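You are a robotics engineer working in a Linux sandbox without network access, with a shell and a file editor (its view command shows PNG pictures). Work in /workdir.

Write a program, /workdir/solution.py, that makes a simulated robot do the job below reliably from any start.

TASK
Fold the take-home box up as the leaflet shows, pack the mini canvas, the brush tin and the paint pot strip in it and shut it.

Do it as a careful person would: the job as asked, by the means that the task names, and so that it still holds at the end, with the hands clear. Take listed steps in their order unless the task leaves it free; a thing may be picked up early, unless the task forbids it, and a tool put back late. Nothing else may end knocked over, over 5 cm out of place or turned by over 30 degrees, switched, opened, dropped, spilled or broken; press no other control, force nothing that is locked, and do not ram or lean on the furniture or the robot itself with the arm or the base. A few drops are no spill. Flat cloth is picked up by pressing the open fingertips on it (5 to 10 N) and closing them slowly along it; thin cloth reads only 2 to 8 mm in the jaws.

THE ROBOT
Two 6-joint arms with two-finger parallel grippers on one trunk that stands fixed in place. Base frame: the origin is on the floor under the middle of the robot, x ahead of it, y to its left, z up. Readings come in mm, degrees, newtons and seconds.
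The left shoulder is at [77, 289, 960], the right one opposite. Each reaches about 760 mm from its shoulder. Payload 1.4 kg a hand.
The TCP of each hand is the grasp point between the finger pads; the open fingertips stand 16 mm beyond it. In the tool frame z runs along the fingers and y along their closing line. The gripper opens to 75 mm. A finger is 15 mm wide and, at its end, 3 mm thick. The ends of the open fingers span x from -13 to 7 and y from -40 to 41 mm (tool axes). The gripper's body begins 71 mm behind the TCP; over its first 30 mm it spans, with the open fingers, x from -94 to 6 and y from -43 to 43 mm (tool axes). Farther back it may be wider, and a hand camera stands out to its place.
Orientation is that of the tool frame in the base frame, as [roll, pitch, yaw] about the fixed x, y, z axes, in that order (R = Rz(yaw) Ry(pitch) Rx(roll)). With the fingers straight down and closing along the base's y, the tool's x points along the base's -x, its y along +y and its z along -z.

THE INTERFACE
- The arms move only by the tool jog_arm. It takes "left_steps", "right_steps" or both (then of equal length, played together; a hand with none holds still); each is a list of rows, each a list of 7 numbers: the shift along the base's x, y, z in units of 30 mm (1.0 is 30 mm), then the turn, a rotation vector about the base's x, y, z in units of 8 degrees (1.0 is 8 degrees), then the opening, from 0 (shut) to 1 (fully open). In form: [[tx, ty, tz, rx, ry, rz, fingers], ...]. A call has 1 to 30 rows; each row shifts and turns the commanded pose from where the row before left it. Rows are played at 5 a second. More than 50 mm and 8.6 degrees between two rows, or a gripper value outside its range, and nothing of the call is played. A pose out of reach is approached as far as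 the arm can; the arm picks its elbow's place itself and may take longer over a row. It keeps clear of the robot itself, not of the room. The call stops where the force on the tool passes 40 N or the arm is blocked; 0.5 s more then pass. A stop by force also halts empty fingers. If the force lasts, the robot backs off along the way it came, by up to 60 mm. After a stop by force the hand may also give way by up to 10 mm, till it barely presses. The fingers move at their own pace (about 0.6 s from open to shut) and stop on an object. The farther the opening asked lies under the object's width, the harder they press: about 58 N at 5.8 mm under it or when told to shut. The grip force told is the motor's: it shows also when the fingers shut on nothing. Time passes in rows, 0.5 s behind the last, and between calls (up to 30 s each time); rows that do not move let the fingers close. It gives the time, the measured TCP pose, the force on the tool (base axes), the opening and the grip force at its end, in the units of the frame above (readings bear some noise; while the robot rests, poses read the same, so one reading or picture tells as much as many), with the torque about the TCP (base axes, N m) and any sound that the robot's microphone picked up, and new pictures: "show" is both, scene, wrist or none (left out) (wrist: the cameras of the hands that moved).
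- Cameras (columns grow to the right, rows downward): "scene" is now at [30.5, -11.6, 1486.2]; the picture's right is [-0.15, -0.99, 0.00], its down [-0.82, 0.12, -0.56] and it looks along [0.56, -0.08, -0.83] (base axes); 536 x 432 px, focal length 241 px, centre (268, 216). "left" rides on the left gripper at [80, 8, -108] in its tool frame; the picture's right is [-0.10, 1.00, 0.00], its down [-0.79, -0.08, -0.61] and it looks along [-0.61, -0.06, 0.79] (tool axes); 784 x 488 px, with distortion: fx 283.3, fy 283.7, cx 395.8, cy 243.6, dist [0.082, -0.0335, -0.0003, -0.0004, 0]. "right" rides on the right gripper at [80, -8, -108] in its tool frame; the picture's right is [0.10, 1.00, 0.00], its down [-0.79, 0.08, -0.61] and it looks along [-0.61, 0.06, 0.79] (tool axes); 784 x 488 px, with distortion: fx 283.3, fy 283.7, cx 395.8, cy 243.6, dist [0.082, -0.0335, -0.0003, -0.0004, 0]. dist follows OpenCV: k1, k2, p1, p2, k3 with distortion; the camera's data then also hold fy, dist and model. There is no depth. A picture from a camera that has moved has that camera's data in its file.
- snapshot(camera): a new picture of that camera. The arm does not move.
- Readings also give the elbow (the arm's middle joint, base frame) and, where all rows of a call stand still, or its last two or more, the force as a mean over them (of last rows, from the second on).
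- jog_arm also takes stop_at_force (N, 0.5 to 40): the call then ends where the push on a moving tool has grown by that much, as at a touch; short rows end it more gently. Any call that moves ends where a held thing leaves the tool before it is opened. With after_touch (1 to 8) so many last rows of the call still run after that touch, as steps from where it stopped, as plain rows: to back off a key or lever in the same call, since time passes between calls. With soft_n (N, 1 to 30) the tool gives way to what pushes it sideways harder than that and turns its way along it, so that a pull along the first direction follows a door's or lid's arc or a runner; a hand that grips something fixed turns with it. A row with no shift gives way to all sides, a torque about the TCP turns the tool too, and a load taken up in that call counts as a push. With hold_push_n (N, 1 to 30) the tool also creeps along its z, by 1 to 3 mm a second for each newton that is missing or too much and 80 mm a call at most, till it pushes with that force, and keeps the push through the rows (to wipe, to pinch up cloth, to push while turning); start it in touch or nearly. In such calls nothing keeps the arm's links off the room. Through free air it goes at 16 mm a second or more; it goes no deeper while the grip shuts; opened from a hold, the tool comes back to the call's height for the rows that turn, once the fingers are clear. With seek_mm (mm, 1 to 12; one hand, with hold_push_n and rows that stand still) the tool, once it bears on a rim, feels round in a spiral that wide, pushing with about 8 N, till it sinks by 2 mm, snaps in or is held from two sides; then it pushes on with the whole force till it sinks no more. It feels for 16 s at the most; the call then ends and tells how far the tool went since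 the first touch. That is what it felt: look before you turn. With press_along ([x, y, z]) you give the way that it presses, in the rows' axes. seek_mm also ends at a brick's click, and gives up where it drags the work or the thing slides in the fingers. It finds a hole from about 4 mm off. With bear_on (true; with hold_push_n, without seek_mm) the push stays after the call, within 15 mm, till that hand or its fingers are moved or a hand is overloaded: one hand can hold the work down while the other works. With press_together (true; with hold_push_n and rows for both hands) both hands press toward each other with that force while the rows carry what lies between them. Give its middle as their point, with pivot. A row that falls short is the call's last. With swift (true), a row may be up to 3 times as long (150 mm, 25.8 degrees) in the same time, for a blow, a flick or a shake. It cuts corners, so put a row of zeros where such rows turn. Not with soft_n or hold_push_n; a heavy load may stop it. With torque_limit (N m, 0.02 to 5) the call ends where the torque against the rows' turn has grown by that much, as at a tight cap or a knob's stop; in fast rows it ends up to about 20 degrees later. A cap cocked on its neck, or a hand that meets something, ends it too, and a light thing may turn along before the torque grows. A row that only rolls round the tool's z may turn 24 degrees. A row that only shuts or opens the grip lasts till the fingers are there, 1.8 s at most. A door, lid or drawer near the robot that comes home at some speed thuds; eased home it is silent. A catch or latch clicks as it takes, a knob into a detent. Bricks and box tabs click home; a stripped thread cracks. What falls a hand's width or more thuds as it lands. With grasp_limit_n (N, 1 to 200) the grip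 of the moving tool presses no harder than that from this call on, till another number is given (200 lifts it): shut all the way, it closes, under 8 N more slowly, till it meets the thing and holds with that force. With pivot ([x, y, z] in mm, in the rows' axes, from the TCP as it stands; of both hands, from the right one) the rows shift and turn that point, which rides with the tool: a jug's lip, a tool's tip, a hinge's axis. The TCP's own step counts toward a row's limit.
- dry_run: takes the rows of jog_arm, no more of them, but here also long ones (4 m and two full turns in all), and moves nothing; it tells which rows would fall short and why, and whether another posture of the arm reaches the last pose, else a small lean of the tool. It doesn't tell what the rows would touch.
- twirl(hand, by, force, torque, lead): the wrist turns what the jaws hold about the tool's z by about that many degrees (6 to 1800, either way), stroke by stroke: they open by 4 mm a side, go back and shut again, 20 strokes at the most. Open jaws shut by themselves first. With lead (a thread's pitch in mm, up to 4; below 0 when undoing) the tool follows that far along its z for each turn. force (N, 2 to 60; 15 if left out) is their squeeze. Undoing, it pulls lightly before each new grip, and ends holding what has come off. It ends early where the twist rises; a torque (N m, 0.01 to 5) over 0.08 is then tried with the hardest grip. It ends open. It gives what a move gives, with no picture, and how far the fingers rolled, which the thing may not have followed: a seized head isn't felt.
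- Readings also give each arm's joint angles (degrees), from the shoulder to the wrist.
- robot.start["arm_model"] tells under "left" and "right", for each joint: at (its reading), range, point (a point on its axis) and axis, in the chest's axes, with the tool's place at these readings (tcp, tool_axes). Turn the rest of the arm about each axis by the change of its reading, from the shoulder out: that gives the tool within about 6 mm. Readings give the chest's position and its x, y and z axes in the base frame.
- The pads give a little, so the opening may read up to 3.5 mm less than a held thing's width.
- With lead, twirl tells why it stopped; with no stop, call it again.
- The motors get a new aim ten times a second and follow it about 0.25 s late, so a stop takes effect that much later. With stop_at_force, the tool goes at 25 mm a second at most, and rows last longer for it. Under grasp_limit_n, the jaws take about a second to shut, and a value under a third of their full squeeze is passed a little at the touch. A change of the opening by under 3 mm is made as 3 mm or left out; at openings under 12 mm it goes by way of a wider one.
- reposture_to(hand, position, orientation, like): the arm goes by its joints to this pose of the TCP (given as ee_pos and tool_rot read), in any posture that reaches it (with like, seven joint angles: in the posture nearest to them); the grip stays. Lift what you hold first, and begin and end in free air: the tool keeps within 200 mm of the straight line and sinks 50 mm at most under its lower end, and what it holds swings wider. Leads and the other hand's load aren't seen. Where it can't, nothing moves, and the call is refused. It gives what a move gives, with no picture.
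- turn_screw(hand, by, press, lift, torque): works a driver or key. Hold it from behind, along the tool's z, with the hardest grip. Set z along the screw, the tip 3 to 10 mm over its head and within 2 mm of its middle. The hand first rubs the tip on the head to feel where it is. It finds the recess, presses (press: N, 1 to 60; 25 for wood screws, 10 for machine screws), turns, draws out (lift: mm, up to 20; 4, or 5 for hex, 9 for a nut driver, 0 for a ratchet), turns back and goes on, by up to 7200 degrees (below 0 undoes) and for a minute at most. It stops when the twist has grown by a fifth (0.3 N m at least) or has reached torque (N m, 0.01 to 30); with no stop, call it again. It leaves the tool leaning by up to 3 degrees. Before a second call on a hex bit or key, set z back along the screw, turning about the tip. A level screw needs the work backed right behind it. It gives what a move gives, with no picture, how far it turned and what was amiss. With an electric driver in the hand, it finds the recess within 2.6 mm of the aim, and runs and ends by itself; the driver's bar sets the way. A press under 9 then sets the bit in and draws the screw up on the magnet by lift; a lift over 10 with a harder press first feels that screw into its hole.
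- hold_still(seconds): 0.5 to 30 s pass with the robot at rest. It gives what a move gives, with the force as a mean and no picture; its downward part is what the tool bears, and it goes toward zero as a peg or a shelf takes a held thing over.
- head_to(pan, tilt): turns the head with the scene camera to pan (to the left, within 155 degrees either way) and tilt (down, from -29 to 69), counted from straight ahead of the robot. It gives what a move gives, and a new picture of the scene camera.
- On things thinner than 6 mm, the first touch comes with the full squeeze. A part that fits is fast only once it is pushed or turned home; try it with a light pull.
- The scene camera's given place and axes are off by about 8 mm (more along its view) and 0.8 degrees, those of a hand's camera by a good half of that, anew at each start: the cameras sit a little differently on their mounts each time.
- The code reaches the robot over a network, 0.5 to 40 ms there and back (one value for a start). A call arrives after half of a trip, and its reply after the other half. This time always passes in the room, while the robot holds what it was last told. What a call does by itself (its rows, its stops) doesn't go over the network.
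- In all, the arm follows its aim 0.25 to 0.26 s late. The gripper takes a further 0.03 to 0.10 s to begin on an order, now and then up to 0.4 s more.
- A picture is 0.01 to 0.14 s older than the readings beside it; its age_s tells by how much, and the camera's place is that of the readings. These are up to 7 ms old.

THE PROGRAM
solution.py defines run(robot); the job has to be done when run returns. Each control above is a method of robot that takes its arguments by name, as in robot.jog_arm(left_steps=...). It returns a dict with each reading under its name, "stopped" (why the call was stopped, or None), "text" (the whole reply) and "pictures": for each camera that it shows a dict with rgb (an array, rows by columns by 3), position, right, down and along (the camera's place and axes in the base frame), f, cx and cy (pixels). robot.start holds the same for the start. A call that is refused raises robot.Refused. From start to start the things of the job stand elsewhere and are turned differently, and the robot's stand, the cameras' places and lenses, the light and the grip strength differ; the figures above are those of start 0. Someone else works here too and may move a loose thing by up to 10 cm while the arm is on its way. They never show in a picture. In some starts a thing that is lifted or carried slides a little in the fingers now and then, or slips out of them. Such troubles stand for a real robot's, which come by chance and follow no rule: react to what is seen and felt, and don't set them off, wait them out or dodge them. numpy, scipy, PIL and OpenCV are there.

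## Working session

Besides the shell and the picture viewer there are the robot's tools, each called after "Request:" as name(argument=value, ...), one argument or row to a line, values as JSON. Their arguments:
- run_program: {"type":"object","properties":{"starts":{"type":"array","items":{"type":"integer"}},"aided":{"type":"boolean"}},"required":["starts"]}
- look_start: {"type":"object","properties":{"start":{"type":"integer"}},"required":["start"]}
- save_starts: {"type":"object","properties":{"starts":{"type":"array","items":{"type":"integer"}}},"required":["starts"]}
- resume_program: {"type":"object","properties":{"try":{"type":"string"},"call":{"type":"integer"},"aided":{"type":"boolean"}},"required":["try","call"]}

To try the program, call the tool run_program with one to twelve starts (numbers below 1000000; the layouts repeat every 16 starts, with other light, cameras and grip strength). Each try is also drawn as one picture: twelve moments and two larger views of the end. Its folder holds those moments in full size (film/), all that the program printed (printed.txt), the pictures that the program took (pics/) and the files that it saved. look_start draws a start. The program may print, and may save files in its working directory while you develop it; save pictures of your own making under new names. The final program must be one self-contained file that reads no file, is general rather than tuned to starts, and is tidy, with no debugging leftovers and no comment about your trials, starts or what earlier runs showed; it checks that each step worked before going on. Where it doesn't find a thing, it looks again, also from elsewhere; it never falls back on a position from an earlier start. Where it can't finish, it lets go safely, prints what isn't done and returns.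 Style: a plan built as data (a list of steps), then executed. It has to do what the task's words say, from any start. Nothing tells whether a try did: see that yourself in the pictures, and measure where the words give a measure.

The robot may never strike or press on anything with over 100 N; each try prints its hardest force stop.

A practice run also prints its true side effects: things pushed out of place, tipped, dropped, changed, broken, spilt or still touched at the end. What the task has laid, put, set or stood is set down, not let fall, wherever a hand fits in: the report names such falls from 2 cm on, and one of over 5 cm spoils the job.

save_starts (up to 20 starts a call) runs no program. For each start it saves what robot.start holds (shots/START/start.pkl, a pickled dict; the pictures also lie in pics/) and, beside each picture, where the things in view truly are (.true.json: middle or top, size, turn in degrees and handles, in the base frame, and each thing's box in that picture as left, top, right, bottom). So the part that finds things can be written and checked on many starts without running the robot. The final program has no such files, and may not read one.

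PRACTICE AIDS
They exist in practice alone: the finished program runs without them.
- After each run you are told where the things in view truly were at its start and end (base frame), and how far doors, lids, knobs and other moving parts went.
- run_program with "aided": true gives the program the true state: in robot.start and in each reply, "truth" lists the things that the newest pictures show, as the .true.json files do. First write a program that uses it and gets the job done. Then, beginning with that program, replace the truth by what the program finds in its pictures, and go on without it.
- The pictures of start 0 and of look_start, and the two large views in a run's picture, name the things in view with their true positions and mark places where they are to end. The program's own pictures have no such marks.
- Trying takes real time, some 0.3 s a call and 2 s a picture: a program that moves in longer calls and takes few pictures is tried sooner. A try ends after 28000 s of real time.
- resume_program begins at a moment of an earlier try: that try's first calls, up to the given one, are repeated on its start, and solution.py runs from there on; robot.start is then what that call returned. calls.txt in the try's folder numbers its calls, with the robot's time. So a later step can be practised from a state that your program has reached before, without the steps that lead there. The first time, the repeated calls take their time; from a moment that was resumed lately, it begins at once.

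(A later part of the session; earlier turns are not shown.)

```bash
cd /workdir/src; cat arm.py; cat spy.py devjob.py
```

```text
HANDS = ('left', 'right')
TIP = np.array([2.0, 0.0, 16.0])
LINK_MASSES = (1.24, 0.85, 0.46, 0.35, 0.7)
ERROR_SIZE = np.r_[[2.5] * 6, [0.2, 0.15, 0.6], [1.0] * 3, [10.0] * 3, [0.08] * 6, [0.5] * 3]
ERROR_MEAN = np.r_[[0.0] * 6, [0.05, 0.0, 0.5], 0, 0, 0, 0, 0, 0, [0.2, 0.1, 0.05, 0.0, 0.1, 0.06], 0, 0, 0]

JOINT_STIFFNESS = np.radians([80e3, 80e3, 80e3, 10e3, 10e3, 10e3])

UNMODELLED = np.diag([0.25] * 3 + [1.0] * 3) ** 2
LINK_FLEX = np.array([0.04, 0.04, 0.04, 0.4, 0.4, 0.4])
MOST_LEAD = 92.0

class Arm:
    load, extra = np.zeros(6), np.zeros(3)

    def __init__(self, start, name):
        self.name = name
        self.kin = Kin(start, name)
        self.read(start)
        cam = Cam(start['pictures'][name])
        p, R = np.array(start[name + '_ee_pos']), rpy(start[name + '_tool_rot'])
        self.mount_R, self.mount_t = R.T @ cam.R, R.T @ (cam.t - p)
        self.backdrop = cam.rgb
        self.cmd = (p, R)
        self.goal = self.q.copy()
        self.side = np.zeros(6)
        self.up = np.array([0.42, 0.9, 0.75, 0.9, 0.8, 0.7])
        self.down = -np.array([0.42, 1.1, 1.2, 0.9, 0.8, 0.7])
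        self.q_cmd = self.q.copy()
        self.opening = 75.0
        self.error = ERROR_MEAN.copy()
        self.fix = np.zeros(6)
        self.seen = []

    def read(self, reply):
        self.q = self.kin.ik(np.array(reply[self.name + '_ee_pos']), rpy(reply[self.name + '_tool_rot']), np.array(reply[self.name + '_joint angles'])[USED], clip=False)[0]
        self.gap, self.squeeze = reply[self.name + '_finger_gap'], reply[self.name + '_finger_force']
        self.force = np.array(reply[self.name + '_force'])

    def gravity(self, q):
        p, R, pts, axs = self.kin.chain(q)
        at = [(pts[1] + pts[2]) / 2, (pts[2] + pts[3]) / 2, (pts[3] + pts[4]) / 2, pts[5], p + R @ [-35, 0, -85]]
        moment = [sum(m * (c - pts[j]) for m, c in zip(LINK_MASSES[j - 1:], at[j - 1:])) for j in (1, 2, 3)]
        return np.array([0, *(np.cross(m, -0.00981 * Z) @ a for m, a in zip(moment, axs[1:4])), 0, 0])

    def yielding(self, q, wrench):
        """How far the joints' aims must lead for the hand to push with this force (N) and torque (N mm)."""
        return self.torque(q, wrench) / JOINT_STIFFNESS + self.flex(q, wrench)

    def bearable(self, q, wrench):
        """The wrench, scaled down so that the aim doesn't lead so far that the arm counts as blocked."""
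        lead = self.kin.jac(q) @ self.yielding(q, wrench)
        return wrench / max(1, np.linalg.norm(lead[:3]) / MOST_LEAD, np.linalg.norm(lead[3:]) / 19)

    def torque(self, q, wrench):
        return self.kin.jac(q).T @ (wrench * np.r_[[180 / np.pi] * 3, 1, 1, 1])

    def flex(self, q, wrench):
        return self.torque(q, wrench) * LINK_FLEX / 1000

    def drag(self, q):
        return np.array([1, 0.4 + 0.125 * abs(self.gravity(q)[1]), 1, 1, 1, 1])

    def joint_error(self, load, side, e):
        return e[:6] + np.r_[0, e[6:9], 0, 0] * load - e[15:21] * side

    def true(self, q=None, side=None, e=None, load=None, fixed=True):
        q = self.q - self.flex(self.q, self.load) if q is None else q
        e = self.error if e is None else e
        p, R = self.kin.fk(q + self.joint_error(self.gravity(q) if load is None else load, self.side if side is None else side, e))
        Q, base = from_rotvec(e[9:12]), self.kin.point[0]
        p, R = Q @ (p - base) + base + e[12:15], Q @ R
        return (p + self.fix[3:], from_rotvec(self.fix[:3]) @ R) if fixed else (p, R)

    def tip(self):
        p, R = self.true()
        return p + R @ TIP

    def solve(self, p, R, q0=None, side=None):
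        q0 = self.goal if q0 is None else q0
        e = self.error
        Q, base = from_rotvec(e[9:12]), self.kin.point[0]
        off = self.joint_error(self.gravity(q0), 0 * q0 if side is None else side, e)
        q, miss = self.kin.ik(Q.T @ (p - self.fix[3:] - e[12:15] - base) + base, Q.T @ from_rotvec(-self.fix[:3]) @ R, q0 + off, clip=False)
        return q - self.joint_error(self.gravity(q - off), 0 * q0 if side is None else side, e), miss

    def reach(self, p, R):
        """Joint angles for a pose, found afresh, or None."""
        toward = p - self.kin.point[0]
        q = np.array([np.degrees(np.arctan2(toward[1], toward[0])), 25, 80, 70, 90, 0.0])
        q[5] = rotvec(self.kin.fk(q)[1].T @ R)[2]
        q, miss = self.solve(p, R, q)
        q = (q + 180) % 360 - 180
        return q if miss < 1 else None

    def slack(self, way, q=None):
        """The least room that the joints keep to their limits along these poses."""
        q, least = self.reach(*way[0][:2]) if q is None else q, 90
        for p, R, *_ in way:
            if q is None:
                return -90
            q, miss = self.solve(p, R, q)
            hull = HAND_HULL @ R.T + p
            least = min(least, self.margin(q) if miss < 1 else -90, np.maximum(hull[:, 0] - 198, hull[:, 2] - 865).min() / 3)
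        return least

    def margin(self, q):
        return np.min(np.minimum(q - self.kin.range[:, 0], self.kin.range[:, 1] - q) - [0, 0, 8, 0, 0, 0])

    def camera(self, pic):
        cam = Cam(pic)
        p, R = self.true()
        cam.R, cam.t = R @ from_rotvec(self.error[21:]) @ self.mount_R, p + R @ self.mount_t
        cam.pivot, cam.mask = p, hand_mask(cam, p, R, hand_parts(self.gap), 4)
        return cam

    def hide(self, cam):
        """Marks what this arm covers in a picture taken from the head."""
        p, R = self.true()
        joints = self.kin.chain(self.q)[2]
        for a, b, radius in zip(joints[1:], joints[2:], (62, 55, 45, 42)):
            for c in np.linspace(a, b, 12):
                depth = (c - cam.t) @ cam.R[:, 2]
                cv2.circle(cam.mask, tuple(int(u) for u in cam.project(c)), int(radius * cam.f[0] * np.linalg.norm(c - cam.t) / max(depth, 150) ** 2), 1, -1)
        cam.mask |= hand_mask(cam, p, R, hand_parts(self.gap) + [HAND_HULL[:12], HAND_HULL[[0, 1, 2, 3, 12, 13, 14, 15]]], 3)

    def learn(self, cam, spread):
        """Takes in where the hand's camera was found to be; what the arm's model can't explain is kept as a passing fix."""
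        q = self.q - self.flex(self.q, self.load)
        self.seen.append((q, self.side.copy(), self.gravity(q), cam.R.copy(), cam.t.copy(), spread))
        self.refit()
        self.fix = UNMODELLED @ np.linalg.solve(UNMODELLED + spread, self.miss(self.seen[-1], self.error))

    def miss(self, obs, e):
        q, side, load, Rc, tc, cov = obs
        p, R = self.true(q, side, e, load, fixed=False)
        Q = Rc @ (R @ from_rotvec(e[21:]) @ self.mount_R).T
        return np.r_[rotvec(Q), tc - p - Q @ R @ self.mount_t]

    def varied(self, most):
        """The newest sightings, with no more than two in like postures."""
        kept = []
        for obs in self.seen[::-1]:
            if len(kept) < most and sum(np.abs(obs[0] - o[0]).max() < 15 for o in kept) < 2:
                kept.append(obs)
        return kept

    def refit(self):
        obs = self.varied(20)
        white = [np.linalg.inv(np.linalg.cholesky(2 * o[5] + UNMODELLED)) for o in obs]
        def res(e):
            return np.concatenate([w @ self.miss(o, e) for o, w in zip(obs, white)] + [(e - ERROR_MEAN) / ERROR_SIZE])
        e = self.error
        for _ in range(2):
            r = res(e)
            J = np.stack([(res(e + 0.01 * d) - r) / 0.01 for d in np.eye(len(e))], 1)
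            w = np.r_[1 / np.sqrt(1 + (r[:-len(e)] / 2) ** 2), np.ones(len(e))]
            e = e - np.linalg.solve(J.T @ (J * w[:, None]), J.T @ (w * r))
        self.error = e

FINGER_PARTS = [
    [(7, 0, 16), (7, 1.6, 16), (-3, 0, 16), (-3, 1.6, 16), (7, 0, -4), (7, 5, -4), (-23, 0, -4), (-23, 5, -4)],
    [(7, 0, -4), (7, 5, -4), (-23, 0, -4), (-23, 5, -4), (7, 0, -45), (7, 23, -45), (-64, 0, -45), (-64, 23, -45)],
    [(7, 0, -45), (7, 24, -45), (-64, 0, -45), (-64, 24, -45), (7, 0, -66), (7, 27, -66), (-80, 0, -66), (-80, 27, -66)],
    [(8, -40, -60), (8, 27, -60), (-80, -40, -60), (-80, 27, -60), (8, -40, -72), (8, 27, -72), (-80, -40, -72), (-80, 27, -72)],
]
BODY_PART = [(x, y, z) for x in (8, -94) for y in (-45, 45) for z in (-70, -150)]

HAND_HULL = np.array(BODY_PART + [(x, y, z) for x, z in ((102, -88), (102, -130), (-4, -270), (-84, -270)) for y in (-30, 30)], float)

def hand_parts(gap):
    parts = [(np.array(part, float) + [0, gap / 2, 0]) * [1, s, 1] for part in FINGER_PARTS for s in (1, -1)]
    return parts + [np.array(BODY_PART, float)]

def finger_points(gap):
    """Points on the fingers' outer edges, from the place between their tips."""
    return np.array([(x, s * (gap / 2 + np.interp(d, [0, 20, 61], [2.6, 6, 24])), -d) for d in range(0, 62, 2) for x in (5, -5 - d) for s in (1, -1)])

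def hand_mask(cam, p, R, parts, grow):
    mask = np.zeros(cam.rgb.shape[:2], np.uint8)
    for part in parts:
        uv = cam.project(part @ R.T + p)
        cv2.fillConvexPoly(mask, cv2.convexHull(np.clip(uv, -3000, 3000).astype(np.int32)), 1)
    return cv2.dilate(mask, np.ones((2 * grow + 1,) * 2, np.uint8))

def between(a, b, s):
    return a[0] + s * (b[0] - a[0]), from_rotvec(s * rotvec(b[1] @ a[1].T)) @ a[1]

class Rig:
    def __init__(self, robot):
        self.robot = robot
        self.reply = robot.start
        self.arm = {h: Arm(robot.start, h) for h in HANDS}
        self.clicks = 0

    def take(self, reply):
        self.reply = reply
        self.clicks += sum(line.count('click') for line in reply['text'].split('\n') if line.startswith('heard'))
        for arm in self.arm.values():
            arm.read(reply)

    def joint_path(self, arm, way, speed):
        """way: list of (p, R[, opening[, wrench]]); gives joint goals, openings and wrenches, one for each row."""
        pose, q, opening, load, out = arm.true(arm.goal, 0 * arm.goal), arm.goal, arm.opening, arm.load, []
        for p, R, *rest in way:
            new = rest[0] if rest and rest[0] is not None else opening
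            wrench = rest[1] if len(rest) > 1 else np.zeros(6)
            n = int(np.ceil(max(0.1, np.linalg.norm(p - pose[0]) / speed, np.linalg.norm(rotvec(R @ pose[1].T)) / min(6.0, 2 + speed / 5), np.linalg.norm(wrench[:3] - load[:3]) / 6)))
            for i in range(1, n + 1):
                q, miss = arm.solve(*between(pose, (p, R), i / n), q)
                if miss > 1 or arm.margin(q) < -4:
                    raise Trouble(f'the {arm.name} hand cannot reach {np.round(p)} {np.round(q)}')
                push = load + (wrench - load) * i / n
                out.append((q, new, arm.bearable(q, push)))
            pose, opening, load = (p, R), new, wrench
        return out

    def play(self, paths, show=None, from_reading=False, **options):
        n = max(len(path) for path in paths.values())
        rows = {h: [] for h in paths}
        for i in range(n):
            steps = {}
            for h, path in paths.items():
                arm = self.arm[h]
                q, arm.opening, arm.load = path[min(i, len(path) - 1)]
                arm.side = np.clip(arm.side + (q - arm.goal) / 0.05, -1, 1)
                if from_reading:
                    off = q + arm.flex(q, arm.load) - arm.q + arm.error[15:21] * arm.side
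                    arm.side = np.where(np.abs(off) > 0.15, np.sign(off), arm.side)
                arm.goal = q
                lead = np.where(arm.side > 0, arm.up, -arm.down) * arm.side * arm.drag(q) + arm.error[15:21] * arm.side
                arm.q_cmd = np.clip(q + lead + arm.yielding(q, arm.load), arm.kin.range[:, 0] + 0.4, arm.kin.range[:, 1] - 0.4)
                p, R = arm.kin.fk(arm.q_cmd)
                steps[h] = np.r_[(p - arm.cmd[0]) / 30, rotvec(R @ arm.cmd[1].T) / 8]
                arm.cmd = (p, R)
            k = int(np.ceil(max(0.1, *(max(np.linalg.norm(s[:3]) / 1.6, np.linalg.norm(s[3:]) / 1.05) for s in steps.values()))))
            for h, s in steps.items():
                rows[h] += [[*map(float, s / k), float(np.clip(self.arm[h].opening / 75, 0, 1))]] * k
        n = len(rows[h])
        for i in range(0, n, 30):
            args = {h + '_steps': r[i:i + 30] for h, r in rows.items()}
            if show and i + 30 >= n:
                args['show'] = show
            self.take(self.robot.jog_arm(**args, **options))
            if self.reply['stopped'] or 'out of reach' in self.reply['text']:
                self.recover(paths)
                return False
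        return True

    def recover(self, moved):
        """A stop sets both hands' aims to where they are; a hand that only held something takes up its push again."""
        for h, arm in self.arm.items():
            if h in moved or self.reply['stopped']:
                arm.cmd = arm.kin.fk(arm.q)
            if h in moved:
                arm.goal, arm.q_cmd, arm.side, arm.load = arm.q.copy(), arm.q.copy(), np.zeros(6), np.zeros(6)
        for h, arm in self.arm.items():
            if h not in moved and self.reply['stopped']:
                self.play({h: [(arm.goal, arm.opening, arm.load * s) for s in (0.25, 0.5, 0.75, 1)]})

    def move(self, ways, speed=30, settle=0, **options):
        paths = {h: self.joint_path(self.arm[h], way, speed) for h, way in ways.items()}
        for h in ways:
            self.arm[h].extra = np.zeros(3)
        n = max(len(path) for path in paths.values()) + (4 if settle else 0)
        ok = self.play({h: path + path[-1:] * (n - len(path)) for h, path in paths.items()}, **options)
        for n in range(settle if ok else 0):
            if not self.settle(list(ways), 3.0 if n else 1.2):
                break
        return ok

    def follow(self, h, way, most, speed=8, within=3.0, tries=4):
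        """Follows waypoints against an uncertain load, adding the more push the more the hand lags; gives the last lag."""
        arm = self.arm[h]
        for p, R, opening, wrench in way:
            lever = np.vstack([np.eye(3), np.cross(R @ TIP, np.eye(3)).T])
            for _ in range(tries):
                extra = arm.extra / max(1, np.linalg.norm(arm.extra) / most)
                path = self.joint_path(arm, [(p, R, opening, wrench + lever @ extra)], speed)
                self.play({h: path + path[-1:]}, from_reading=True)
                lag = p + R @ TIP - arm.tip()
                give = np.stack([(arm.kin.jac(arm.goal) @ arm.yielding(arm.goal, w))[:3] for w in lever.T], 1)
                arm.extra = extra + 0.55 * np.linalg.solve(give + 0.3 * np.eye(3), lag)
                if np.linalg.norm(lag) < within:
                    break
        return lag

    def swing(self, goals):
        """Moves hands through free air by their joints; goals: hand -> (p, R, opening)."""
        paths = {}
        for h, (p, R, opening, *_) in goals.items():
            arm = self.arm[h]
            arm.fix = np.zeros(6)
            q = arm.reach(p, R)
            if q is None or arm.margin(q) < 0.5:
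                raise Trouble(f'the {h} hand cannot reach {np.round(p)} {q}')
            (p0, R0), (p1, R1) = arm.kin.fk(arm.goal), arm.kin.fk(q)
            n = int(np.ceil(max(1, np.linalg.norm(p1 - p0) / 36, np.abs(q - arm.goal).max() / 7, np.linalg.norm(rotvec(R1 @ R0.T)) / 7)))
            paths[h] = [(arm.goal + (q - arm.goal) * min(1, i / n), opening, np.zeros(6)) for i in range(1, n + 3)]
        return self.play(paths)

    def go(self, h, p, R, *opening, **options):
        return self.move({h: [(np.array(p, float), R, *opening)]}, **options)

    def settle(self, hands, within):
        paths = {}
        for h in hands:
            arm = self.arm[h]
            lead = (arm.q_cmd - arm.q) / arm.drag(arm.q)
            arm.up += 0.7 * np.where(arm.side > 0.99, np.clip(lead, 0.2, 2.2) - arm.up, 0)
            arm.down += 0.7 * np.where(arm.side < -0.99, np.clip(lead, -2.2, -0.2) - arm.down, 0)
            want, have = arm.true(arm.goal, 0 * arm.goal), arm.true()
            if np.linalg.norm(want[0] - have[0]) > within:
                off = arm.goal - (arm.q - arm.error[15:21] * arm.side)
                arm.side = np.where(np.abs(off) > 0.12, np.sign(off), arm.side)
                paths[h] = [(arm.goal, arm.opening, arm.load)] * 4
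        return bool(paths) and self.play(paths)

    def wait(self, seconds):
        self.take(self.robot.hold_still(seconds=seconds))

    def picture(self, name):
        pic = self.robot.snapshot(camera=name)['pictures'][name]
        return self.arm[name].camera(pic) if name in HANDS else Cam(pic)

def tool(along, camera_side):
    z = unit(along)
    x = unit(np.array(camera_side, float) - z * (z @ camera_side))
    return np.c_[x, np.cross(z, x), z]

class Trouble(Exception):
    pass

def find_tips(cam, p, R, gap):
    out = []
    for s in (1, -1):
        u = cam.project(p + R @ [7, s * (gap / 2 + 1), 16])
        x0, y0 = int(u[0]) - 30, int(u[1]) - 35
        w = cv2.resize(cam.rgb[y0:y0 + 80, x0:x0 + 60, 0].astype(np.float32), None, fx=4, fy=4, interpolation=cv2.INTER_CUBIC)
        _, label = cv2.connectedComponents((w < (np.percentile(w, 3) + np.percentile(w, 70)) / 2).astype(np.uint8))
        if not label[-1].any():
            return None
        ys, xs = np.nonzero(label == np.bincount(label[-1][label[-1] > 0]).argmax())
        top = ys.min()
        out.append([x0 + (xs[(ys >= top + 2) & (ys < top + 6)].mean() + 0.5) / 4 - 0.5, y0 + top / 4 - 0.5])
    r = cam.ray(np.array(out)) @ R
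    A, span = np.c_[r[0], -r[1]], np.array([0, gap + 2.0, 0])
    k = np.linalg.lstsq(A, span, rcond=None)[0]
    return np.array([7, 0, 13.2]) - (r[0] * k[0] + r[1] * k[1]) / 2 if np.linalg.norm(A @ k - span) < 3 else None
import pickle, os, base64, zlib, traceback
np.set_printoptions(suppress=True, precision=1, linewidth=200)
NAMES = {'right side': 'sideN', 'left side': 'sideF', 'right front ear': 'fearN', 'left front ear': 'fearF', 'right back ear': 'bearN', 'left back ear': 'bearF', 'front wall': 'front', 'wall top': 'top', 'inner wall': 'inner', 'back wall': 'back', 'lid': 'lid', 'lid flap': 'flap', 'right lid wing': 'wingN', 'left lid wing': 'wingF'}
class Spy:
    """dev only: logs every call."""
    def __init__(self, robot):
        self.robot, self.start, self.Refused = robot, robot.start, robot.Refused
        self.log, self.n, self.truth, self.rig, self.job, self.told = [], 0, {}, None, None, {}
        self.see(robot.start)
    def see(self, r):
        for t in r.get('truth', []) or []:
            self.truth[t['name'].replace('take-home box ', '')] = dict(t, n=self.n)
    def __getattr__(self, name):
        f = getattr(self.robot, name)
        def call(**kw):
            if vars(self).get('time', 0) > globals().get('CAP', 1e9): raise SystemError('time cap')
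            r = f(**kw)
            self.n += 1
            self.see(r)
            self.time = r.get('time_s', self.__dict__.get('time', 0))
            extra = [l[:60] for l in r['text'].split('\n') if not l.startswith(('time_s', 'left_', 'right_', 'chest', 'head', 'left joints', 'right joints', 'truth', 'taken', 'stop'))]
            if r['stopped'] or extra: print('   !', self.n, (r['stopped'] or '')[:70], *extra)
            d = {k: v for k, v in r.items() if k != 'text'}
            d.update(n=self.n, call=name, kw=kw, pictures={c: {k: v for k, v in p.items() if k != 'rgb'} for c, p in (r.get('pictures') or {}).items()})
            if self.rig is not None:
                d['arms'] = {h: dict(goal=a.goal.copy(), side=a.side.copy(), q_cmd=a.q_cmd.copy(), error=a.error.copy(), fix=a.fix.copy(), mount_t=a.mount_t.copy(), q=a.q.copy(), gap=a.gap, load=a.load.copy()) for h, a in self.rig.arm.items()}
            if getattr(self.job, 'box', None) is not None:
                d['box'] = (self.job.box.place.copy(), dict(self.job.box.angle))
            self.log.append(d)
            return r
        return call
    def ckpt(self, name):
        st = dict(n=self.n, clicks=self.rig.clicks, truth=self.truth, offset=self.__dict__.get('offset'), job={k: (vars(v) if k == 'box' else v) for k, v in vars(self.job).items() if k not in ('rig', 'views')}, arms={h: {k: (vars(v) if k == 'kin' else v) for k, v in vars(a).items() if k != 'backdrop'} for h, a in self.rig.arm.items()})
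        pickle.dump(st, open(f'ck_{name}.pkl', 'wb'))
        print('CKPT', name, self.n, end=' ')
    def save(self):
        pickle.dump(self.log, open('log.pkl', 'wb'))
    def angles(self):
        return {v: self.truth[k]['now'] for k, v in NAMES.items() if k in self.truth}
    def state(self, full=False):
        if 'take-home box' not in self.truth: return ''
        b = self.truth['take-home box']
        a = self.angles()
        a['box'] = np.array([*b['centre'], b['yaw'] % 360, b['tilt']], float)
        old = {} if full else self.told
        new = {k: v for k, v in a.items() if np.abs(v - old.get(k, 0)).max() > 1.2}
        old.update(new)
        return ' '.join(f"{k}={','.join(f'{x:.0f}' for x in np.atleast_1d(v))}" for k, v in new.items())

def begin(robot):
    spy = Spy(robot)
    if 'RESUME' in globals():
        st = min((pickle.loads(zlib.decompress(base64.b64decode(r))) for r in RESUME), key=lambda st: sum(np.abs(st['arms'][h]['q'] - np.array(robot.start[h + '_joint angles'])[USED]).sum() for h in HANDS))
        rig = Rig.__new__(Rig); rig.robot, rig.reply, rig.arm, rig.clicks = spy, robot.start, {}, st.get('clicks', 0)
        for h, v in st['arms'].items():
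            a = Arm.__new__(Arm); vars(a).update(v)
            k = Kin.__new__(Kin); vars(k).update(v['kin']); a.kin = k
            rig.arm[h] = a
        spy.n = st['n']; spy.truth = {**st['truth'], **spy.truth}; spy.offset = st['offset']
    else:
        rig = Rig(spy)
    spy.rig = rig
    return spy, rig, st if 'RESUME' in globals() else None
def _tell(self, tag, h=None, fit=None, item=None, peek=False):
    spy = self.rig.robot
    if peek and spy.truth: spy.snapshot(camera=h)
    f = lambda v, k=0: ','.join(f'{x:.{k}f}' for x in np.atleast_1d(v))
    out = f'{spy.n} {tag}'
    if fit is not None:
        out += f' [{f(fit.hits)}|{f(100 * fit.share)}%]'
        if tag.endswith('aim'): out += f' {h[0]} {f(fit.moved[-6:], 1)}'
        elif 'take-home box' in spy.truth:
            b = spy.truth['take-home box']
            off = fit.box.place - [*b['centre'][:2], b['yaw'] % 360]
            if spy.__dict__.get('offset') is None or tag.startswith('table'): spy.offset = off
            bad = {k: (fit.box.angle[k], v) for k, v in spy.angles().items() if abs(fit.box.angle[k] - v) > 3.5}
            out += f' off={f(off - spy.offset, 1)} ' + ' '.join(f'{k}:{a:.0f}/{v:.0f}' for k, (a, v) in bad.items())
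        else:
            out += f' {f(fit.box.place)} ' + ' '.join(f'{k}={a:.0f}' for k, a in fit.box.angle.items() if abs(a - spy.told.get(k, 0)) > 3)
            spy.told.update({k: a for k, a in fit.box.angle.items() if abs(a - spy.told.get(k, 0)) > 3})
    elif h is not None:
        a, Rb, tb = self.rig.arm[h], self.box.R, self.box.t
        p, R = a.true(); pg, Rg = self.here(h)
        out += f" {h[0]} {f(Rb.T @ (p + R @ TIP - tb))} e={f(Rb.T @ (p - pg))}/{f(Rb.T @ rotvec(R @ Rg.T))} F={f(Rb.T @ a.force)} g={a.gap}/{self.rig.reply[h + '_finger_force']:.0f}"
    if item is not None:
        out += f' at {f(self.items[item])}'
        if item in spy.truth: out += f" true {f(spy.truth[item]['centre'])},{spy.truth[item]['yaw'] % 180:.0f}"
    print(out, spy.state())
Worker.tell = _tell
Worker.ck = lambda self, name: self.rig.robot.ckpt(name)

LOOKS = []
def _record():
    view, look, register = Worker.view, Worker.look, Worker.register
    def v(self, name, doubt=None):
        w = view(self, name, doubt)
        LOOKS.append(dict(kind='view', n=self.rig.robot.n, name=name, doubt=w.doubt[::3], cam=deepcopy(vars(w.cam)), prior=self.box and deepcopy(vars(self.box)), truth=self.rig.robot.angles(), tbox=self.rig.robot.truth.get('take-home box'), offset=self.rig.robot.__dict__.get('offset')))
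        return w
    def l(self, *hands, **k):
        LOOKS.append(dict(kind='look', n=self.rig.robot.n, hands=hands, k=k))
        return look(self, *hands, **k)
    v.__name__, l.__name__ = 'view', 'look'
    Worker.view, Worker.look = v, l
_record()

def dev(robot, steps):
    import contextlib, io, sys, time, re
    began = time.strftime('%X')
    text = io.StringIO()
    with contextlib.redirect_stdout(sys.stdout if 'MOCK' in globals() else text):
        spy, rig, st = begin(robot)
        job = spy.job = Job(rig)
        if st:
            vars(job).update(st['job'])
            job.box = Box(*st['job']['box']['place'], st['job']['box']['angle'])
        end, fails = 'END', []
        try:
            for step in steps:
                if isinstance(step, str):
                    spy.ckpt(step)
                    continue
                if not isinstance(step, Step):
                    step = Step(str(step[0]), step[0] if callable(step[0]) else getattr(Job, step[0]), step[1:], None, 1)
                if step in PLAN and PLAN.index(step) > 2: spy.ckpt(str(PLAN.index(step)))
                print(f'== {step.what[:40]} t={getattr(spy, "time", 0) if "time" in vars(spy) else 0:.0f}')
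                now = vars(spy).get('time', 0)
                if 'SKIP' in globals() and SKIP(step, now, job):
                    print('skipped'); continue
                try:
                    perform(job, step)
                except Trouble as e:
                    if not re.search(globals().get('GO_ON', 'xxx'), step.what): raise
                    print(f'FAILED but going on: {e}'); fails.append(step.what[:22])
                if 'AFTER' in globals(): AFTER(step)
        except Exception as e:
            traceback.print_exc(file=sys.stdout)
            end = f'FAILED {step.what}: {e!r}'[:150]
        end += f' {fails} t={vars(spy).get("time", 0):.0f}'
        print(end)
        spy.save()
        if 'MOCK' not in globals(): pickle.dump(LOOKS, open('looks.pkl', 'wb'))
    open('log.txt', 'w').write(text.getvalue() + f"real {began} - {time.strftime('%X')}\n")
    print(end)

def VARIANT(job):
    job.pinches = getattr(job, 'pinches', int(job.rig.robot.start['left_ee_pos'][0])) + 1
    return [(-1.5, -2.5, -0.5, -3.2), (-0.5, -2, 0.5, -3), (-2.5, -1, -3.2, 0)][job.pinches % 3]
```

```bash
cd /workdir/src; cat model.py see.py; ls ../runs/084_start37 ../runs/084_start37/pics | head -80
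```

```text
TABLE = 730.0
CARD = 2.8

def mirrored(half):
    return half + [(-x, y) for x, y in half[::-1]]

def make_panels():
    """name: (parent, hinge point, hinge axis, outline in the flat blank)."""
    p = {
        'base': (None, (0, 0), (0, 0), mirrored([(86.4, -91.6), (86.4, 91.6)])),
        'front': ('base', (0, -91.6), (-1, 0), mirrored([(87.4, -144.6), (87.4, -91.6)])),
        'top': ('front', (0, -144.6), (-1, 0), mirrored([(83.3, -151.4), (83.3, -144.6)])),
        'inner': ('top', (0, -151.4), (-1, 0), mirrored([(30.8, -200.6), (31.5, -203.4), (63.8, -203.4), (64.5, -200.6), (81, -200.6), (83.3, -151.4)])),
        'back': ('base', (0, 91.6), (1, 0), mirrored([(87, 91.6), (87, 144.4)])),
        'lid': ('back', (0, 144.4), (1, 0), mirrored([(82.5, 144.4), (82.5, 316)])),
        'flap': ('lid', (0, 316), (1, 0), mirrored([(76.5, 316), (66, 361)])),
    }
    for n, s in (('N', 1), ('F', -1)):
        def half(points):
            return [(s * x, y) for x, y in points][::s]
        p['side' + n] = ('base', (s * 86.4, 0), (0, -s), half([(86.4, -88), (139.7, -88), (139.7, 88), (86.4, 88)]))
        p['fear' + n] = ('side' + n, (0, -88.2), (-1, 0), half([(89, -147.2), (128.5, -147.2), (138, -126.5), (138, -88), (89, -88)]))
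        p['bear' + n] = ('side' + n, (0, 88.2), (1, 0), half([(89, 88), (138, 88), (138, 126), (128.5, 146.5), (89, 146.5)]))
        p['wing' + n] = ('lid', (s * 82.5, 0), (0, -s), half([(82.5, 147.5), (99.5, 155.5), (113, 172), (126, 197), (126, 287), (82.5, 309)]))
    return p

PANELS = make_panels()

def frames(angles):
    """Where each panel's flat coordinates lie in the box's frame: name -> (R, t)."""
    out = {}
    for name, (parent, point, axis, _) in PANELS.items():
        if parent is None:
            out[name] = (np.eye(3), np.zeros(3))
            continue
        R, t = out[parent]
        Q = rot([*axis, 0], angles.get(name, 0.0))
        h = np.array([*point, CARD / 2])
        out[name] = (R @ Q, R @ (h - Q @ h) + t)
    return out

HINGES = list(PANELS)[1:]

def carried(name):
    """A panel and all that hang on it."""
    return [name] + [n for child, p in PANELS.items() if p[0] == name for n in carried(child)]

def inside(outline, points):
    """Which points lie in the convex hull of an outline."""
    walls = ConvexHull(outline).equations
    return (points[..., :2] @ walls[:, :2].T + walls[:, 2]).max(-1) < 0

class Box:
    """Where the blank lies and how far its hinges are bent. In its frame y runs from the front to the lid."""

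    def __init__(self, x, y, yaw, angle=None):
        self.place = np.array([x, y, yaw], float)
        self.angle = dict(angle or dict.fromkeys(HINGES, 0.0))

    @property
    def R(self):
        return rot(Z, self.place[2])

    @property
    def t(self):
        return np.r_[self.place[:2], TABLE]

    def frames(self, **angles):
        return frames({**self.angle, **angles})

    def point(self, name, flat, **angles):
        R, t = self.frames(**angles)[name]
        return R @ flat + t

    def world_frames(self, **angles):
        R, t = self.R, self.t
        return {name: (R @ Q, R @ s + t) for name, (Q, s) in self.frames(**angles).items()}
GLARE = 0.3  # pixels by which a bright face spreads over its edge

def sample_edges(step=5.0):
    """Points along the panels' outlines: panel, place, outward normal, and whether they lie on the panel's hinge."""
    rows = []
    for k, (name, (parent, _, _, outline)) in enumerate(PANELS.items()):
        outline = np.array(outline, float)
        for a, b in zip(outline, np.roll(outline, -1, 0)):
            length = np.linalg.norm(b - a)
            n, count = np.array([b[1] - a[1], a[0] - b[0]]) / length, int(length / step + 0.3)
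            for s in (np.arange(count) + 0.5) / max(count, 1):
                p = a + s * (b - a)
                if not any(q[0] == name and inside(q[3], p + n) for q in PANELS.values()):
                    rows.append((k, *p, 0, *n, 0, parent is not None and inside(PANELS[parent][3], p + n)))
    rows = np.array(rows, float)
    return rows[:, 0].astype(int), rows[:, 1:4], rows[:, 4:7], rows[:, 7] > 0

EDGE_PANEL, EDGE_AT, EDGE_OUT, EDGE_FOLD = sample_edges()
PANEL_WALLS = [ConvexHull(p[3]).equations for p in PANELS.values()]

def on_panels(names):
    return np.isin(EDGE_PANEL, [list(PANELS).index(n) for n in names])

def lookup(image, uv):
    """The pixels nearest to these places; zero outside the picture."""
    u, v = np.rint(uv[..., 0]).astype(int), np.rint(uv[..., 1]).astype(int)
    ok = (u >= 0) & (v >= 0) & (u < image.shape[1]) & (v < image.shape[0])
    return image[v * ok, u * ok] * ok.reshape(ok.shape + (1,) * (image.ndim - 2))

def grown(mask, by):
    return cv2.dilate(mask.astype(np.float32), cv2.getStructuringElement(cv2.MORPH_ELLIPSE, (2 * by + 1,) * 2))

def blurred(image, sigma):
    return cv2.GaussianBlur(image.astype(np.float32), (0, 0), sigma)

class View:
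    """A picture made ready for finding card: the card is yellower than the table, and the robot is grey."""

    def __init__(self, cam, near, doubt):
        self.cam, self.doubt = cam, np.repeat(doubt, 3)
        self.pixel = np.linalg.norm(cam.t - near) / cam.f[0]
        self.fine = 1 if self.pixel > 2 else 2
        level = np.log(blurred(cam.rgb, 0.6 * self.fine) + 8)
        tint = level[..., :2] - level[..., 1:]
        grey = tint[(cam.mask > 0) & (np.abs(tint).sum(2) < 0.18) & (level[..., 1] < 5.45)]
        red, yellow = (tint - np.median(grey, 0) if len(grey) else tint).transpose(2, 0, 1)
        self.colour = np.dstack([np.sqrt(blurred(cam.rgb[..., 1], 0.5 * self.fine) + 8) / 5, 1.5 * red, 1.5 * yellow])
        self.red, self.yellow, self.warmth, hue = red, yellow, red + yellow, 0.6 * yellow - red
        around = cam.project(near + np.mgrid[-150:151:10, -300:301:10, 0:1].reshape(3, -1).T)
        hues = lookup(hue, around)[lookup(self.warmth * (cam.mask == 0), around) > 0.2]
        table = min(np.percentile(hues, 30), np.percentile(hues, 90) - 0.11) if len(hues) > 20 else -0.1
        self.cold = (self.warmth < 0.13) | (cam.mask > 0)
        self.card = np.clip((hue - table - 0.04) / 0.05, 0, 1) * ~self.cold
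        self.free = 1 - grown(self.cold, 2 * self.fine)
        self.free[:3] = self.free[-3:] = self.free[:, :3] = self.free[:, -3:] = 0
        gx, gy = (cv2.Sobel(self.colour, cv2.CV_32F, *d) * self.fine / 8 for d in ((1, 0), (0, 1)))
        xx, xy, yy = (gx * gx).sum(2), (gx * gy).sum(2), (gy * gy).sum(2)
        near_card = grown(blurred(self.card, 0.6 * self.fine), 2 * self.fine)
        self.grain = np.dstack([xx - yy, 2 * xy]) * (self.free * near_card / (xx + yy + 0.05 ** 2))[..., None]

    def edge_map(self, blur_mm):
        """For each pixel the direction of the card's edge there (as a doubled angle), and whether it is in plain view."""
        sigma = max(0.7, blur_mm / self.pixel)
        return np.dstack([blurred(self.grain, sigma) * max(1, sigma / self.fine), self.free])

    def edges(self, box, chosen=True, **angles):
        """The edge points that should show: their numbers, places, and the picture's direction across them."""
        eye = self.cam.t
        R, t = (np.array(a) for a in zip(*box.world_frames(**angles).values()))
        bend = np.array([0] + [angles.get(n, box.angle[n]) for n in HINGES])
        i = np.nonzero(chosen & (~EDGE_FOLD | (bend[EDGE_PANEL] > 35)))[0]
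        k = EDGE_PANEL[i]
        eyes = np.einsum('kji,kj->ki', R, eye - t)
        P = np.einsum('nij,nj->ni', R[k], EDGE_AT[i] + CARD * (eyes[k, 2:] > CARD / 2) * Z) + t[k]
        out = np.einsum('nij,nj->ni', R[k], EDGE_OUT[i])
        uv = self.cam.project(P)
        along = self.cam.project(P + np.cross(R[k, :, 2], out)) - uv
        across = along[:, ::-1] * [1, -1] / (np.linalg.norm(along, axis=1, keepdims=True) + 1e-9)
        rays = np.stack([P, P + 4 * out]) - eye
        far = np.linalg.norm(rays, axis=-1)
        first, what = np.full(far.shape, 1e9), np.full(far.shape, -1)
        for j, walls in enumerate(PANEL_WALLS):
            d = rays @ R[j]
            s = (CARD / 2 - eyes[j, 2]) / (d[..., 2] + 1e-9)
            hit = ((eyes[j, :2] + s[..., None] * d[..., :2]) @ walls[:, :2].T + walls[:, 2]).max(-1) < 1.5
            hit &= (k != j) & (s > 0) & (s * far < first)
            first[hit], what[hit] = (s * far)[hit], j
        upward = R[:, 2, 2] * np.sign(eyes[:, 2])
        alike = (what[1] >= 0) & (np.abs(upward[what[1]] - upward[k]) < 0.25) & (out[:, 2] < 0.6)
        ok = (first[0] > far[0] - 7) & ~alike & ((P - eye) @ self.cam.R[:, 2] > 30) & (np.linalg.norm(along, axis=1) * self.pixel > 0.25)
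        return i[ok], P[ok], across[ok]

    def support(self, edge_map, P, across):
        """How well the picture bears out edges at these points."""
        seen = lookup(edge_map, self.cam.project(P))
        agree = seen[..., 0] * (across[:, 0] ** 2 - across[:, 1] ** 2) + seen[..., 1] * 2 * across[:, 0] * across[:, 1]
        return ((np.clip(agree, 0, 0.7) - 0.2) * seen[..., 2]).sum(-1)

    def match(self, P, across, reach):
        """How many pixels across each point the nearest strong edge of card lies, and whether there is one."""
        uv = self.cam.project(P)
        steps = np.arange(-reach - 1, reach + 1.01, 0.5)
        line = (uv[:, None] + steps[:, None] * across[:, None]).astype(np.float32)
        grain = cv2.remap(self.grain, line[..., 0], line[..., 1], cv2.INTER_LINEAR)[:, 1:-1]
        colour = cv2.remap(self.colour, line[..., 0], line[..., 1], cv2.INTER_LINEAR)
        agree = grain[..., 0] * (across[:, :1] ** 2 - across[:, 1:] ** 2) + grain[..., 1] * 2 * across[:, :1] * across[:, 1:]
        rise = np.linalg.norm(colour[:, 2:] - colour[:, :-2], axis=2)
        a, b, c = rise[:, :-2], rise[:, 1:-1], rise[:, 2:]
        score = np.where((b >= a) & (b >= c) & (agree[:, 1:-1] > 0.3), b / (1 + (steps[2:-2] / reach) ** 2), 0)
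        n, j = np.arange(len(P)), score.argmax(1)
        between = 0.25 * (a - c)[n, j] / np.minimum((a - 2 * b + c)[n, j], -1e-6)
        between += GLARE * np.sign(colour[n, j + 4, 0] - colour[n, j, 0])
        return steps[2:-2][j] + between, score[n, j] > 0, lookup(self.free, uv) > 0

def search_place(box, views, chosen, span, turn):
    """Slides and turns the box to where its edges fit the pictures best."""
    step = 3.0 if span < 50 else 5.0
    shifts = np.mgrid[-span:span + 1:step, -span:span + 1:step, 0:1].reshape(3, -1).T
    turns = np.arange(-turn, turn + 0.1, step / 2)
    score = np.zeros((len(turns), len(shifts))) - (shifts ** 2).sum(1) / span ** 2
    for view in views:
        _, P, across = view.edges(box, chosen)
        every, edge_map = 1 + len(P) // 150, view.edge_map(step * 0.7)
        for row, a in zip(score, turns):
            row += view.support(edge_map, (P[::every] - box.t) @ rot(Z, a).T + box.t + shifts[:, None], across[::every])
    a, s = np.unravel_index(score.argmax(), score.shape)
    return np.r_[shifts[s, :2], turns[a]]

def search_angles(box, views, ranges, step):
    """The angles of some hinges at which the panels that hang on them fit the pictures best."""
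    first = next(iter(ranges))
    chosen = on_panels(carried(first)) & ~(on_panels([first]) & EDGE_FOLD) if len(ranges) == 1 else True
    maps = [view.edge_map(max(1.3, step / 2.5)) for view in views]

    def score(angles):
        support = sum(view.support(edge_map, *view.edges(box, chosen, **angles)[1:]) for view, edge_map in zip(views, maps))
        return support - sum(abs(a - box.angle[name]) for name, a in angles.items()) / 40

    return max((dict(zip(ranges, a)) for a in product(*(np.arange(low, high + 0.1, step) for low, high in ranges.values()))), key=score)

class Fit:
    """Fits the box's place, its hinges and the cameras' errors to the edges in some pictures."""

    def __init__(self, box, views, place_doubt=(30, 30, 10)):
        self.box, self.views = box, views
        self.moved = np.zeros(3 + len(HINGES) + 6 * len(views))
        self.doubt = np.r_[place_doubt, [3.0 if box.angle[n] > 8 else 0.3 for n in HINGES], np.ravel([v.doubt for v in views])]

    def camera_part(self, k):
        return slice(3 + len(HINGES) + 6 * k, 9 + len(HINGES) + 6 * k)

    def shift(self, d):
        self.moved += d
        self.box.place += d[:3]
        for name, by in zip(HINGES, d[3:]):
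            self.box.angle[name] += by
        for k, view in enumerate(self.views):
            view.cam.nudge(d[self.camera_part(k)])

    def rows(self, k, chosen, reach):
        view, box = self.views[k], self.box
        i, P, across = view.edges(box, chosen)
        J = np.zeros((len(i), len(self.moved)))
        if len(i) == 0:
            return J, np.zeros(0), 0
        off, found, free = view.match(P, across, max(1.5 * view.fine, np.ceil(reach / view.pixel)))
        uv = view.cam.project(P)
        g = np.stack([((view.cam.project(P + 0.1 * e) - uv) * across).sum(1) * 10 for e in np.eye(3)], 1)

        def turning(about):
            return np.radians(np.cross(P - about, g))

        J[:, :2], J[:, 2] = g[:, :2], turning(box.t)[:, 2]
        for j, (name, (R, t)) in enumerate(list(box.world_frames().items())[1:]):
            _, point, axis, _ = PANELS[name]
            J[:, 3 + j] = turning(R @ [*point, CARD / 2] + t) @ R @ [*axis, 0] * on_panels(carried(name))[i]
        J[:, self.camera_part(k)] = -np.c_[turning(view.cam.pivot), g]
        noise = 0.35 * view.fine * (1 + (P[:, 2] > TABLE + 5) + EDGE_FOLD[i])
        return (J / noise[:, None])[found & free], (off / noise)[found & free], free.sum()

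    def refine(self, reaches, chosen=True):
        for reach in reaches:
            parts = [self.rows(k, chosen, reach) for k in range(len(self.views))]
            J, r = np.vstack([p[0] for p in parts]), np.concatenate([p[1] for p in parts])
            d = np.zeros(len(self.moved))
            for scale in np.geomspace(max(2, reach), max(1.5, reach / 5), 4):
                weight = 0.15 / (1 + ((r - J @ d) / scale) ** 2)
                self.knowledge = J.T @ (J * weight[:, None]) + np.diag(self.doubt ** -2)
                d = np.linalg.solve(self.knowledge, J.T @ (weight * r) - self.moved / self.doubt ** 2)
            self.shift(d)
        self.hits = np.array([(np.abs(p[1] - p[0] @ d) < 2).sum() for p in parts])
        self.share = self.hits / np.maximum(1, [p[2] for p in parts])

    def unexplained(self, name):
        """Whether the pictures fail to show a panel's free edges where they are thought to be."""
        parts = [self.rows(k, on_panels([name]) & ~EDGE_FOLD, 2) for k in range(len(self.views))]
        shown = sum(p[2] for p in parts)
        return shown >= 10 and sum((np.abs(p[1]) < 2).sum() for p in parts) < 0.35 * shown

    def loosen(self, name, low, high):
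        j = 3 + HINGES.index(name)
        self.box.angle.update(search_angles(self.box, self.views, {name: (low, high)}, 1.0 if name in ('back', 'lid') else 2.5))
        self.moved[j], self.doubt[j] = 0, 10

    def camera_spread(self, k):
        """The covariance of a camera's pose as the pictures alone give it."""
        knowledge, part = self.knowledge.copy(), self.camera_part(k)
        knowledge[part, part] -= np.diag(0.95 * self.doubt[part] ** -2)
        return np.linalg.inv(knowledge)[part, part]

def table_grid(step, height=0.0, low=(100, -750), high=(850, 600)):
    """The cells of a map of the table."""
    return np.mgrid[low[0]:high[0]:step, low[1]:high[1]:step, TABLE + height:TABLE + height + 0.5][..., 0].transpose(1, 2, 0)

def drawn(outlines, yaw, step, half):
    """Outlines turned by yaw and filled, as a square map of 2 * half + 1 cells a side."""
    shape = np.zeros((8 * half + 4,) * 2, np.uint8)
    for outline in outlines:
        corners = (np.array(outline) @ rot(Z, yaw)[:2, :2].T / step + half) * 4 + 1.5
        cv2.fillPoly(shape, [np.rint(corners[:, ::-1]).astype(np.int32)], 1)
    return cv2.resize(shape.astype(np.float32), (2 * half + 1,) * 2, interpolation=cv2.INTER_AREA)

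def best_match(likeness, grid, outlines, yaws, rim):
    """Where on a map (1: like the thing, -1: unlike it) a shape fits best: (score, x, y, yaw)."""
    step = grid[1, 0, 0] - grid[0, 0, 0]
    half = int((max(np.linalg.norm(o, axis=1).max() for o in outlines) + rim) / step) + 2
    padded, best = np.pad(likeness, half), (-9, 0, 0, 0)
    for yaw in yaws:
        shape = drawn(outlines, yaw, step, half)
        ring = grown(shape, int(rim / step + 0.5)) - shape
        score = cv2.matchTemplate(padded, (shape / shape.sum() - ring / ring.sum()) / 2, cv2.TM_CCORR)
        best = max(best, (score.max(), *grid[np.unravel_index(score.argmax(), score.shape)][:2], yaw))
    return best

def find_blank(view):
    """The flat blank's rough place, from the shape of the card in a picture."""
    grid = table_grid(6.0)
    likeness = view.cam.warp(grid, ((2 * view.card - 1) * (view.cam.mask == 0)).astype(np.float32))
    score, *place = best_match(likeness, grid, [p[3] for p in PANELS.values()], range(0, 360, 3), 30)
    return Box(*place) if score > 0.4 else None
../runs/084_start37:
calls.txt
ck_10.pkl
ck_11.pkl
ck_12.pkl
ck_13.pkl
ck_14.pkl
ck_15.pkl
ck_16.pkl
ck_17.pkl
ck_18.pkl
ck_19.pkl
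ck_20.pkl
ck_21.pkl
ck_22.pkl
ck_23.pkl
ck_24.pkl
ck_25.pkl
ck_26.pkl
ck_3.pkl
ck_4.pkl
ck_5.pkl
ck_6.pkl
ck_7.pkl
ck_8.pkl
ck_9.pkl
ck_l.pkl
ck_u.pkl
film
film.png
log.pkl
log.txt
looks.pkl
pics
printed.txt
solution.py

../runs/084_start37/pics:
000_left.json
000_left.png
000_right.json
000_right.png
000_scene.json
000_scene.png
002_scene.json
002_scene.png
004_left.json
004_left.png
005_left.json
005_left.png
006_right.json
006_right.png
007_right.json
007_right.png
011_left.json
011_left.png
029_left.json
029_left.png
033_left.json
033_left.png
053_left.json
053_left.png
054_scene.json
054_scene.png
057_left.json
057_left.png
061_left.json
061_left.png
065_left.json
065_left.png
068_left.json
068_left.png
069_left.json
069_left.png
075_right.json
075_right.png
078_right.json
078_right.png
082_right.json
082_right.png
```

```bash
cd /workdir/runs; ls 084_start37/pics | grep png | awk -F_ '$1>=770' | tr '\n' ' '; echo; ls 084_start38/pics | grep png | awk -F_ '$1>=745 && $1<815' | tr '\n' ' '; cat ../src/pz.py; ls 084_start37/film
```

```text
770_scene.png 772_right.png 781_right.png 782_scene.png 784_scene.png 786_left.png 793_right.png 802_right.png 809_left.png 812_left.png 813_scene.png 815_left.png 821_left.png 824_right.png 830_right.png 834_right.png 836_right.png 840_right.png 843_left.png 844_scene.png 847_left.png 851_left.png 853_right.png 855_right.png 857_right.png 859_right.png 861_right.png 863_left.png 870_left.png 871_scene.png 
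746_right.png 747_scene.png 749_right.png 758_right.png 759_scene.png 761_scene.png 763_left.png 770_right.png 780_right.png 787_left.png 790_left.png 791_scene.png 793_left.png 798_left.png 800_right.png 807_right.png 811_right.png import sys,re,glob,pickle,numpy as np
run=int(sys.argv[1]); rows=[]
for d in sorted(glob.glob(f'/workdir/runs/{run:03d}_start*')):
    try: log={e['n']:e for e in pickle.load(open(d+'/log.pkl','rb'))}
    except Exception: continue
    L=open(d+'/log.txt').read().split('\n')
    for i,l in enumerate(L):
        m=re.match(r'(\d+) stroke (\w+) from (-?\d+): (.*\])',l)
        if not m or int(m[3])>14: continue
        top=next((x for x in L[i:i+9] if ' top r' in x),None)
        if not top: continue
        n=int(top.split()[0]); C=[log[k] for k in range(int(m[1])+1,n+1) if 'grasp_limit_n' in log[k]['kw']]
        ok=float(re.search(r'g=[\d.]+/(\d+)',top)[1])>5
        rows.append((m[2],d.split('start')[1],ok,m[4].split()[-1][:-1],' '.join(f"{c['right_finger_gap']:.1f}/{c['right_finger_force']:.0f}" for c in C),re.search(r'e=\S+',top)[0]))
for r in sorted(rows,key=lambda r:r[:2]):
    if r[0] in sys.argv[2:]: print(r[0],r[1],'OK' if r[2] else '--',*r[3:])
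00_0s.png
01_89s.png
02_176s.png
03_359s.png
04_486s.png
05_666s.png
06_786s.png
07_943s.png
08_994s.png
09_1126s.png
10_1158s.png
11_1321s.png
```

View /workdir/runs/084_start37/film.png

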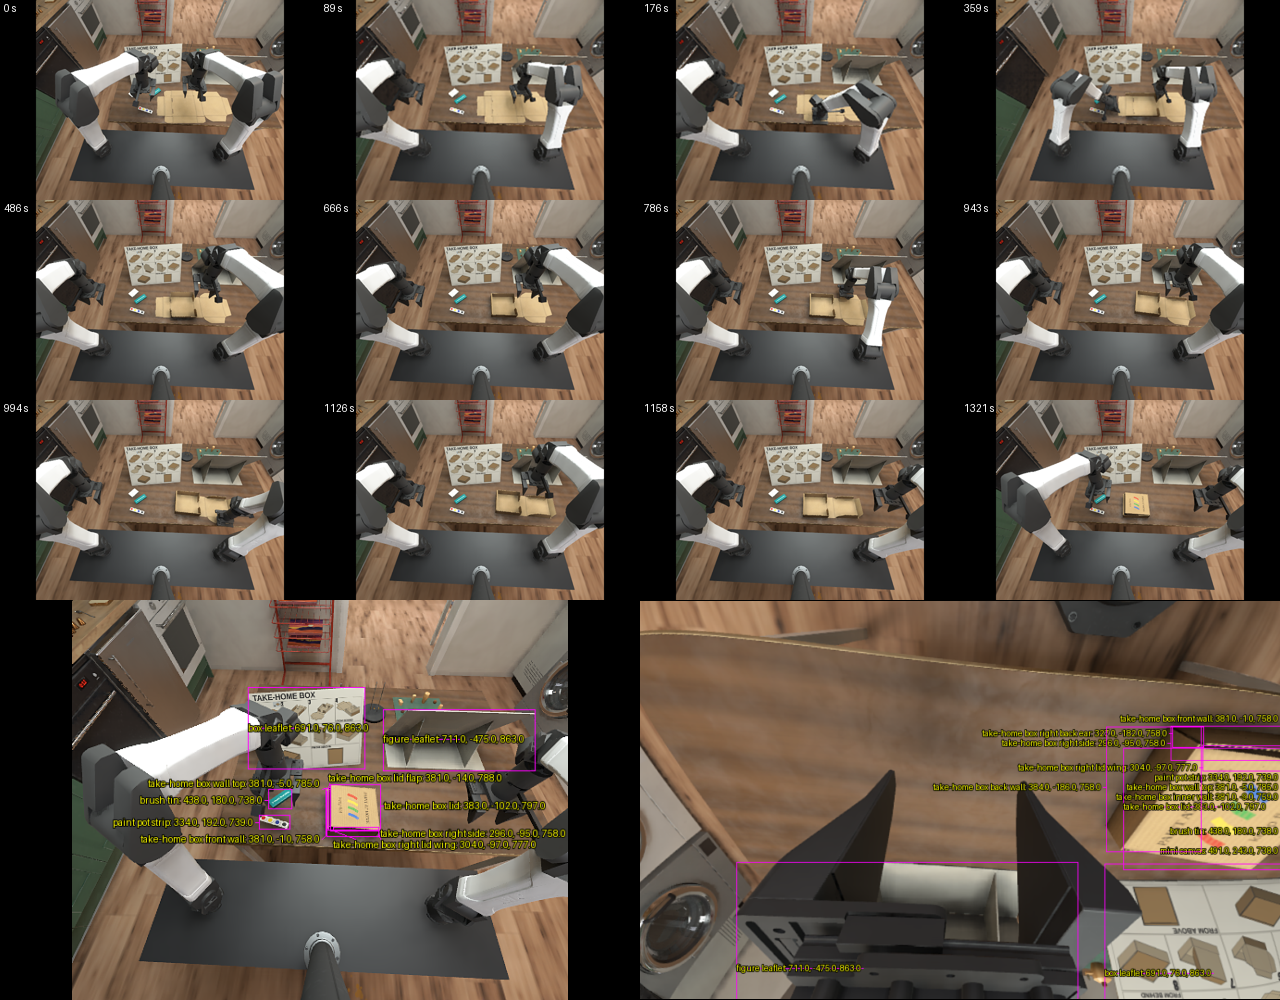

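```bash
cd /workdir/runs; cat > /tmp/mont.py <<'E'
import sys,cv2,numpy as np
d=sys.argv[1]; cols=int(sys.argv[2]); names=sys.argv[3:]
ims=[]
for n in names:
    im=cv2.imread(f'{d}/pics/{n}.png')
    if 'scene' in n:
        im=cv2.resize(im[170:370,190:430],None,fx=2.2,fy=2.2,interpolation=cv2.INTER_CUBIC)
    im=cv2.resize(im,(640,400))
    cv2.putText(im,n,(5,20),0,0.6,(0,255,255),2); ims.append(im)
while len(ims)%cols: ims.append(0*ims[0])
cv2.imwrite('/tmp/m.png',np.vstack([np.hstack(ims[i:i+cols]) for i in range(0,len(ims),cols)]))
E
python3 /tmp/mont.py 084_start37 2 843_left 844_scene 847_left 851_left 863_left 870_left
```

```text
(no output)
```

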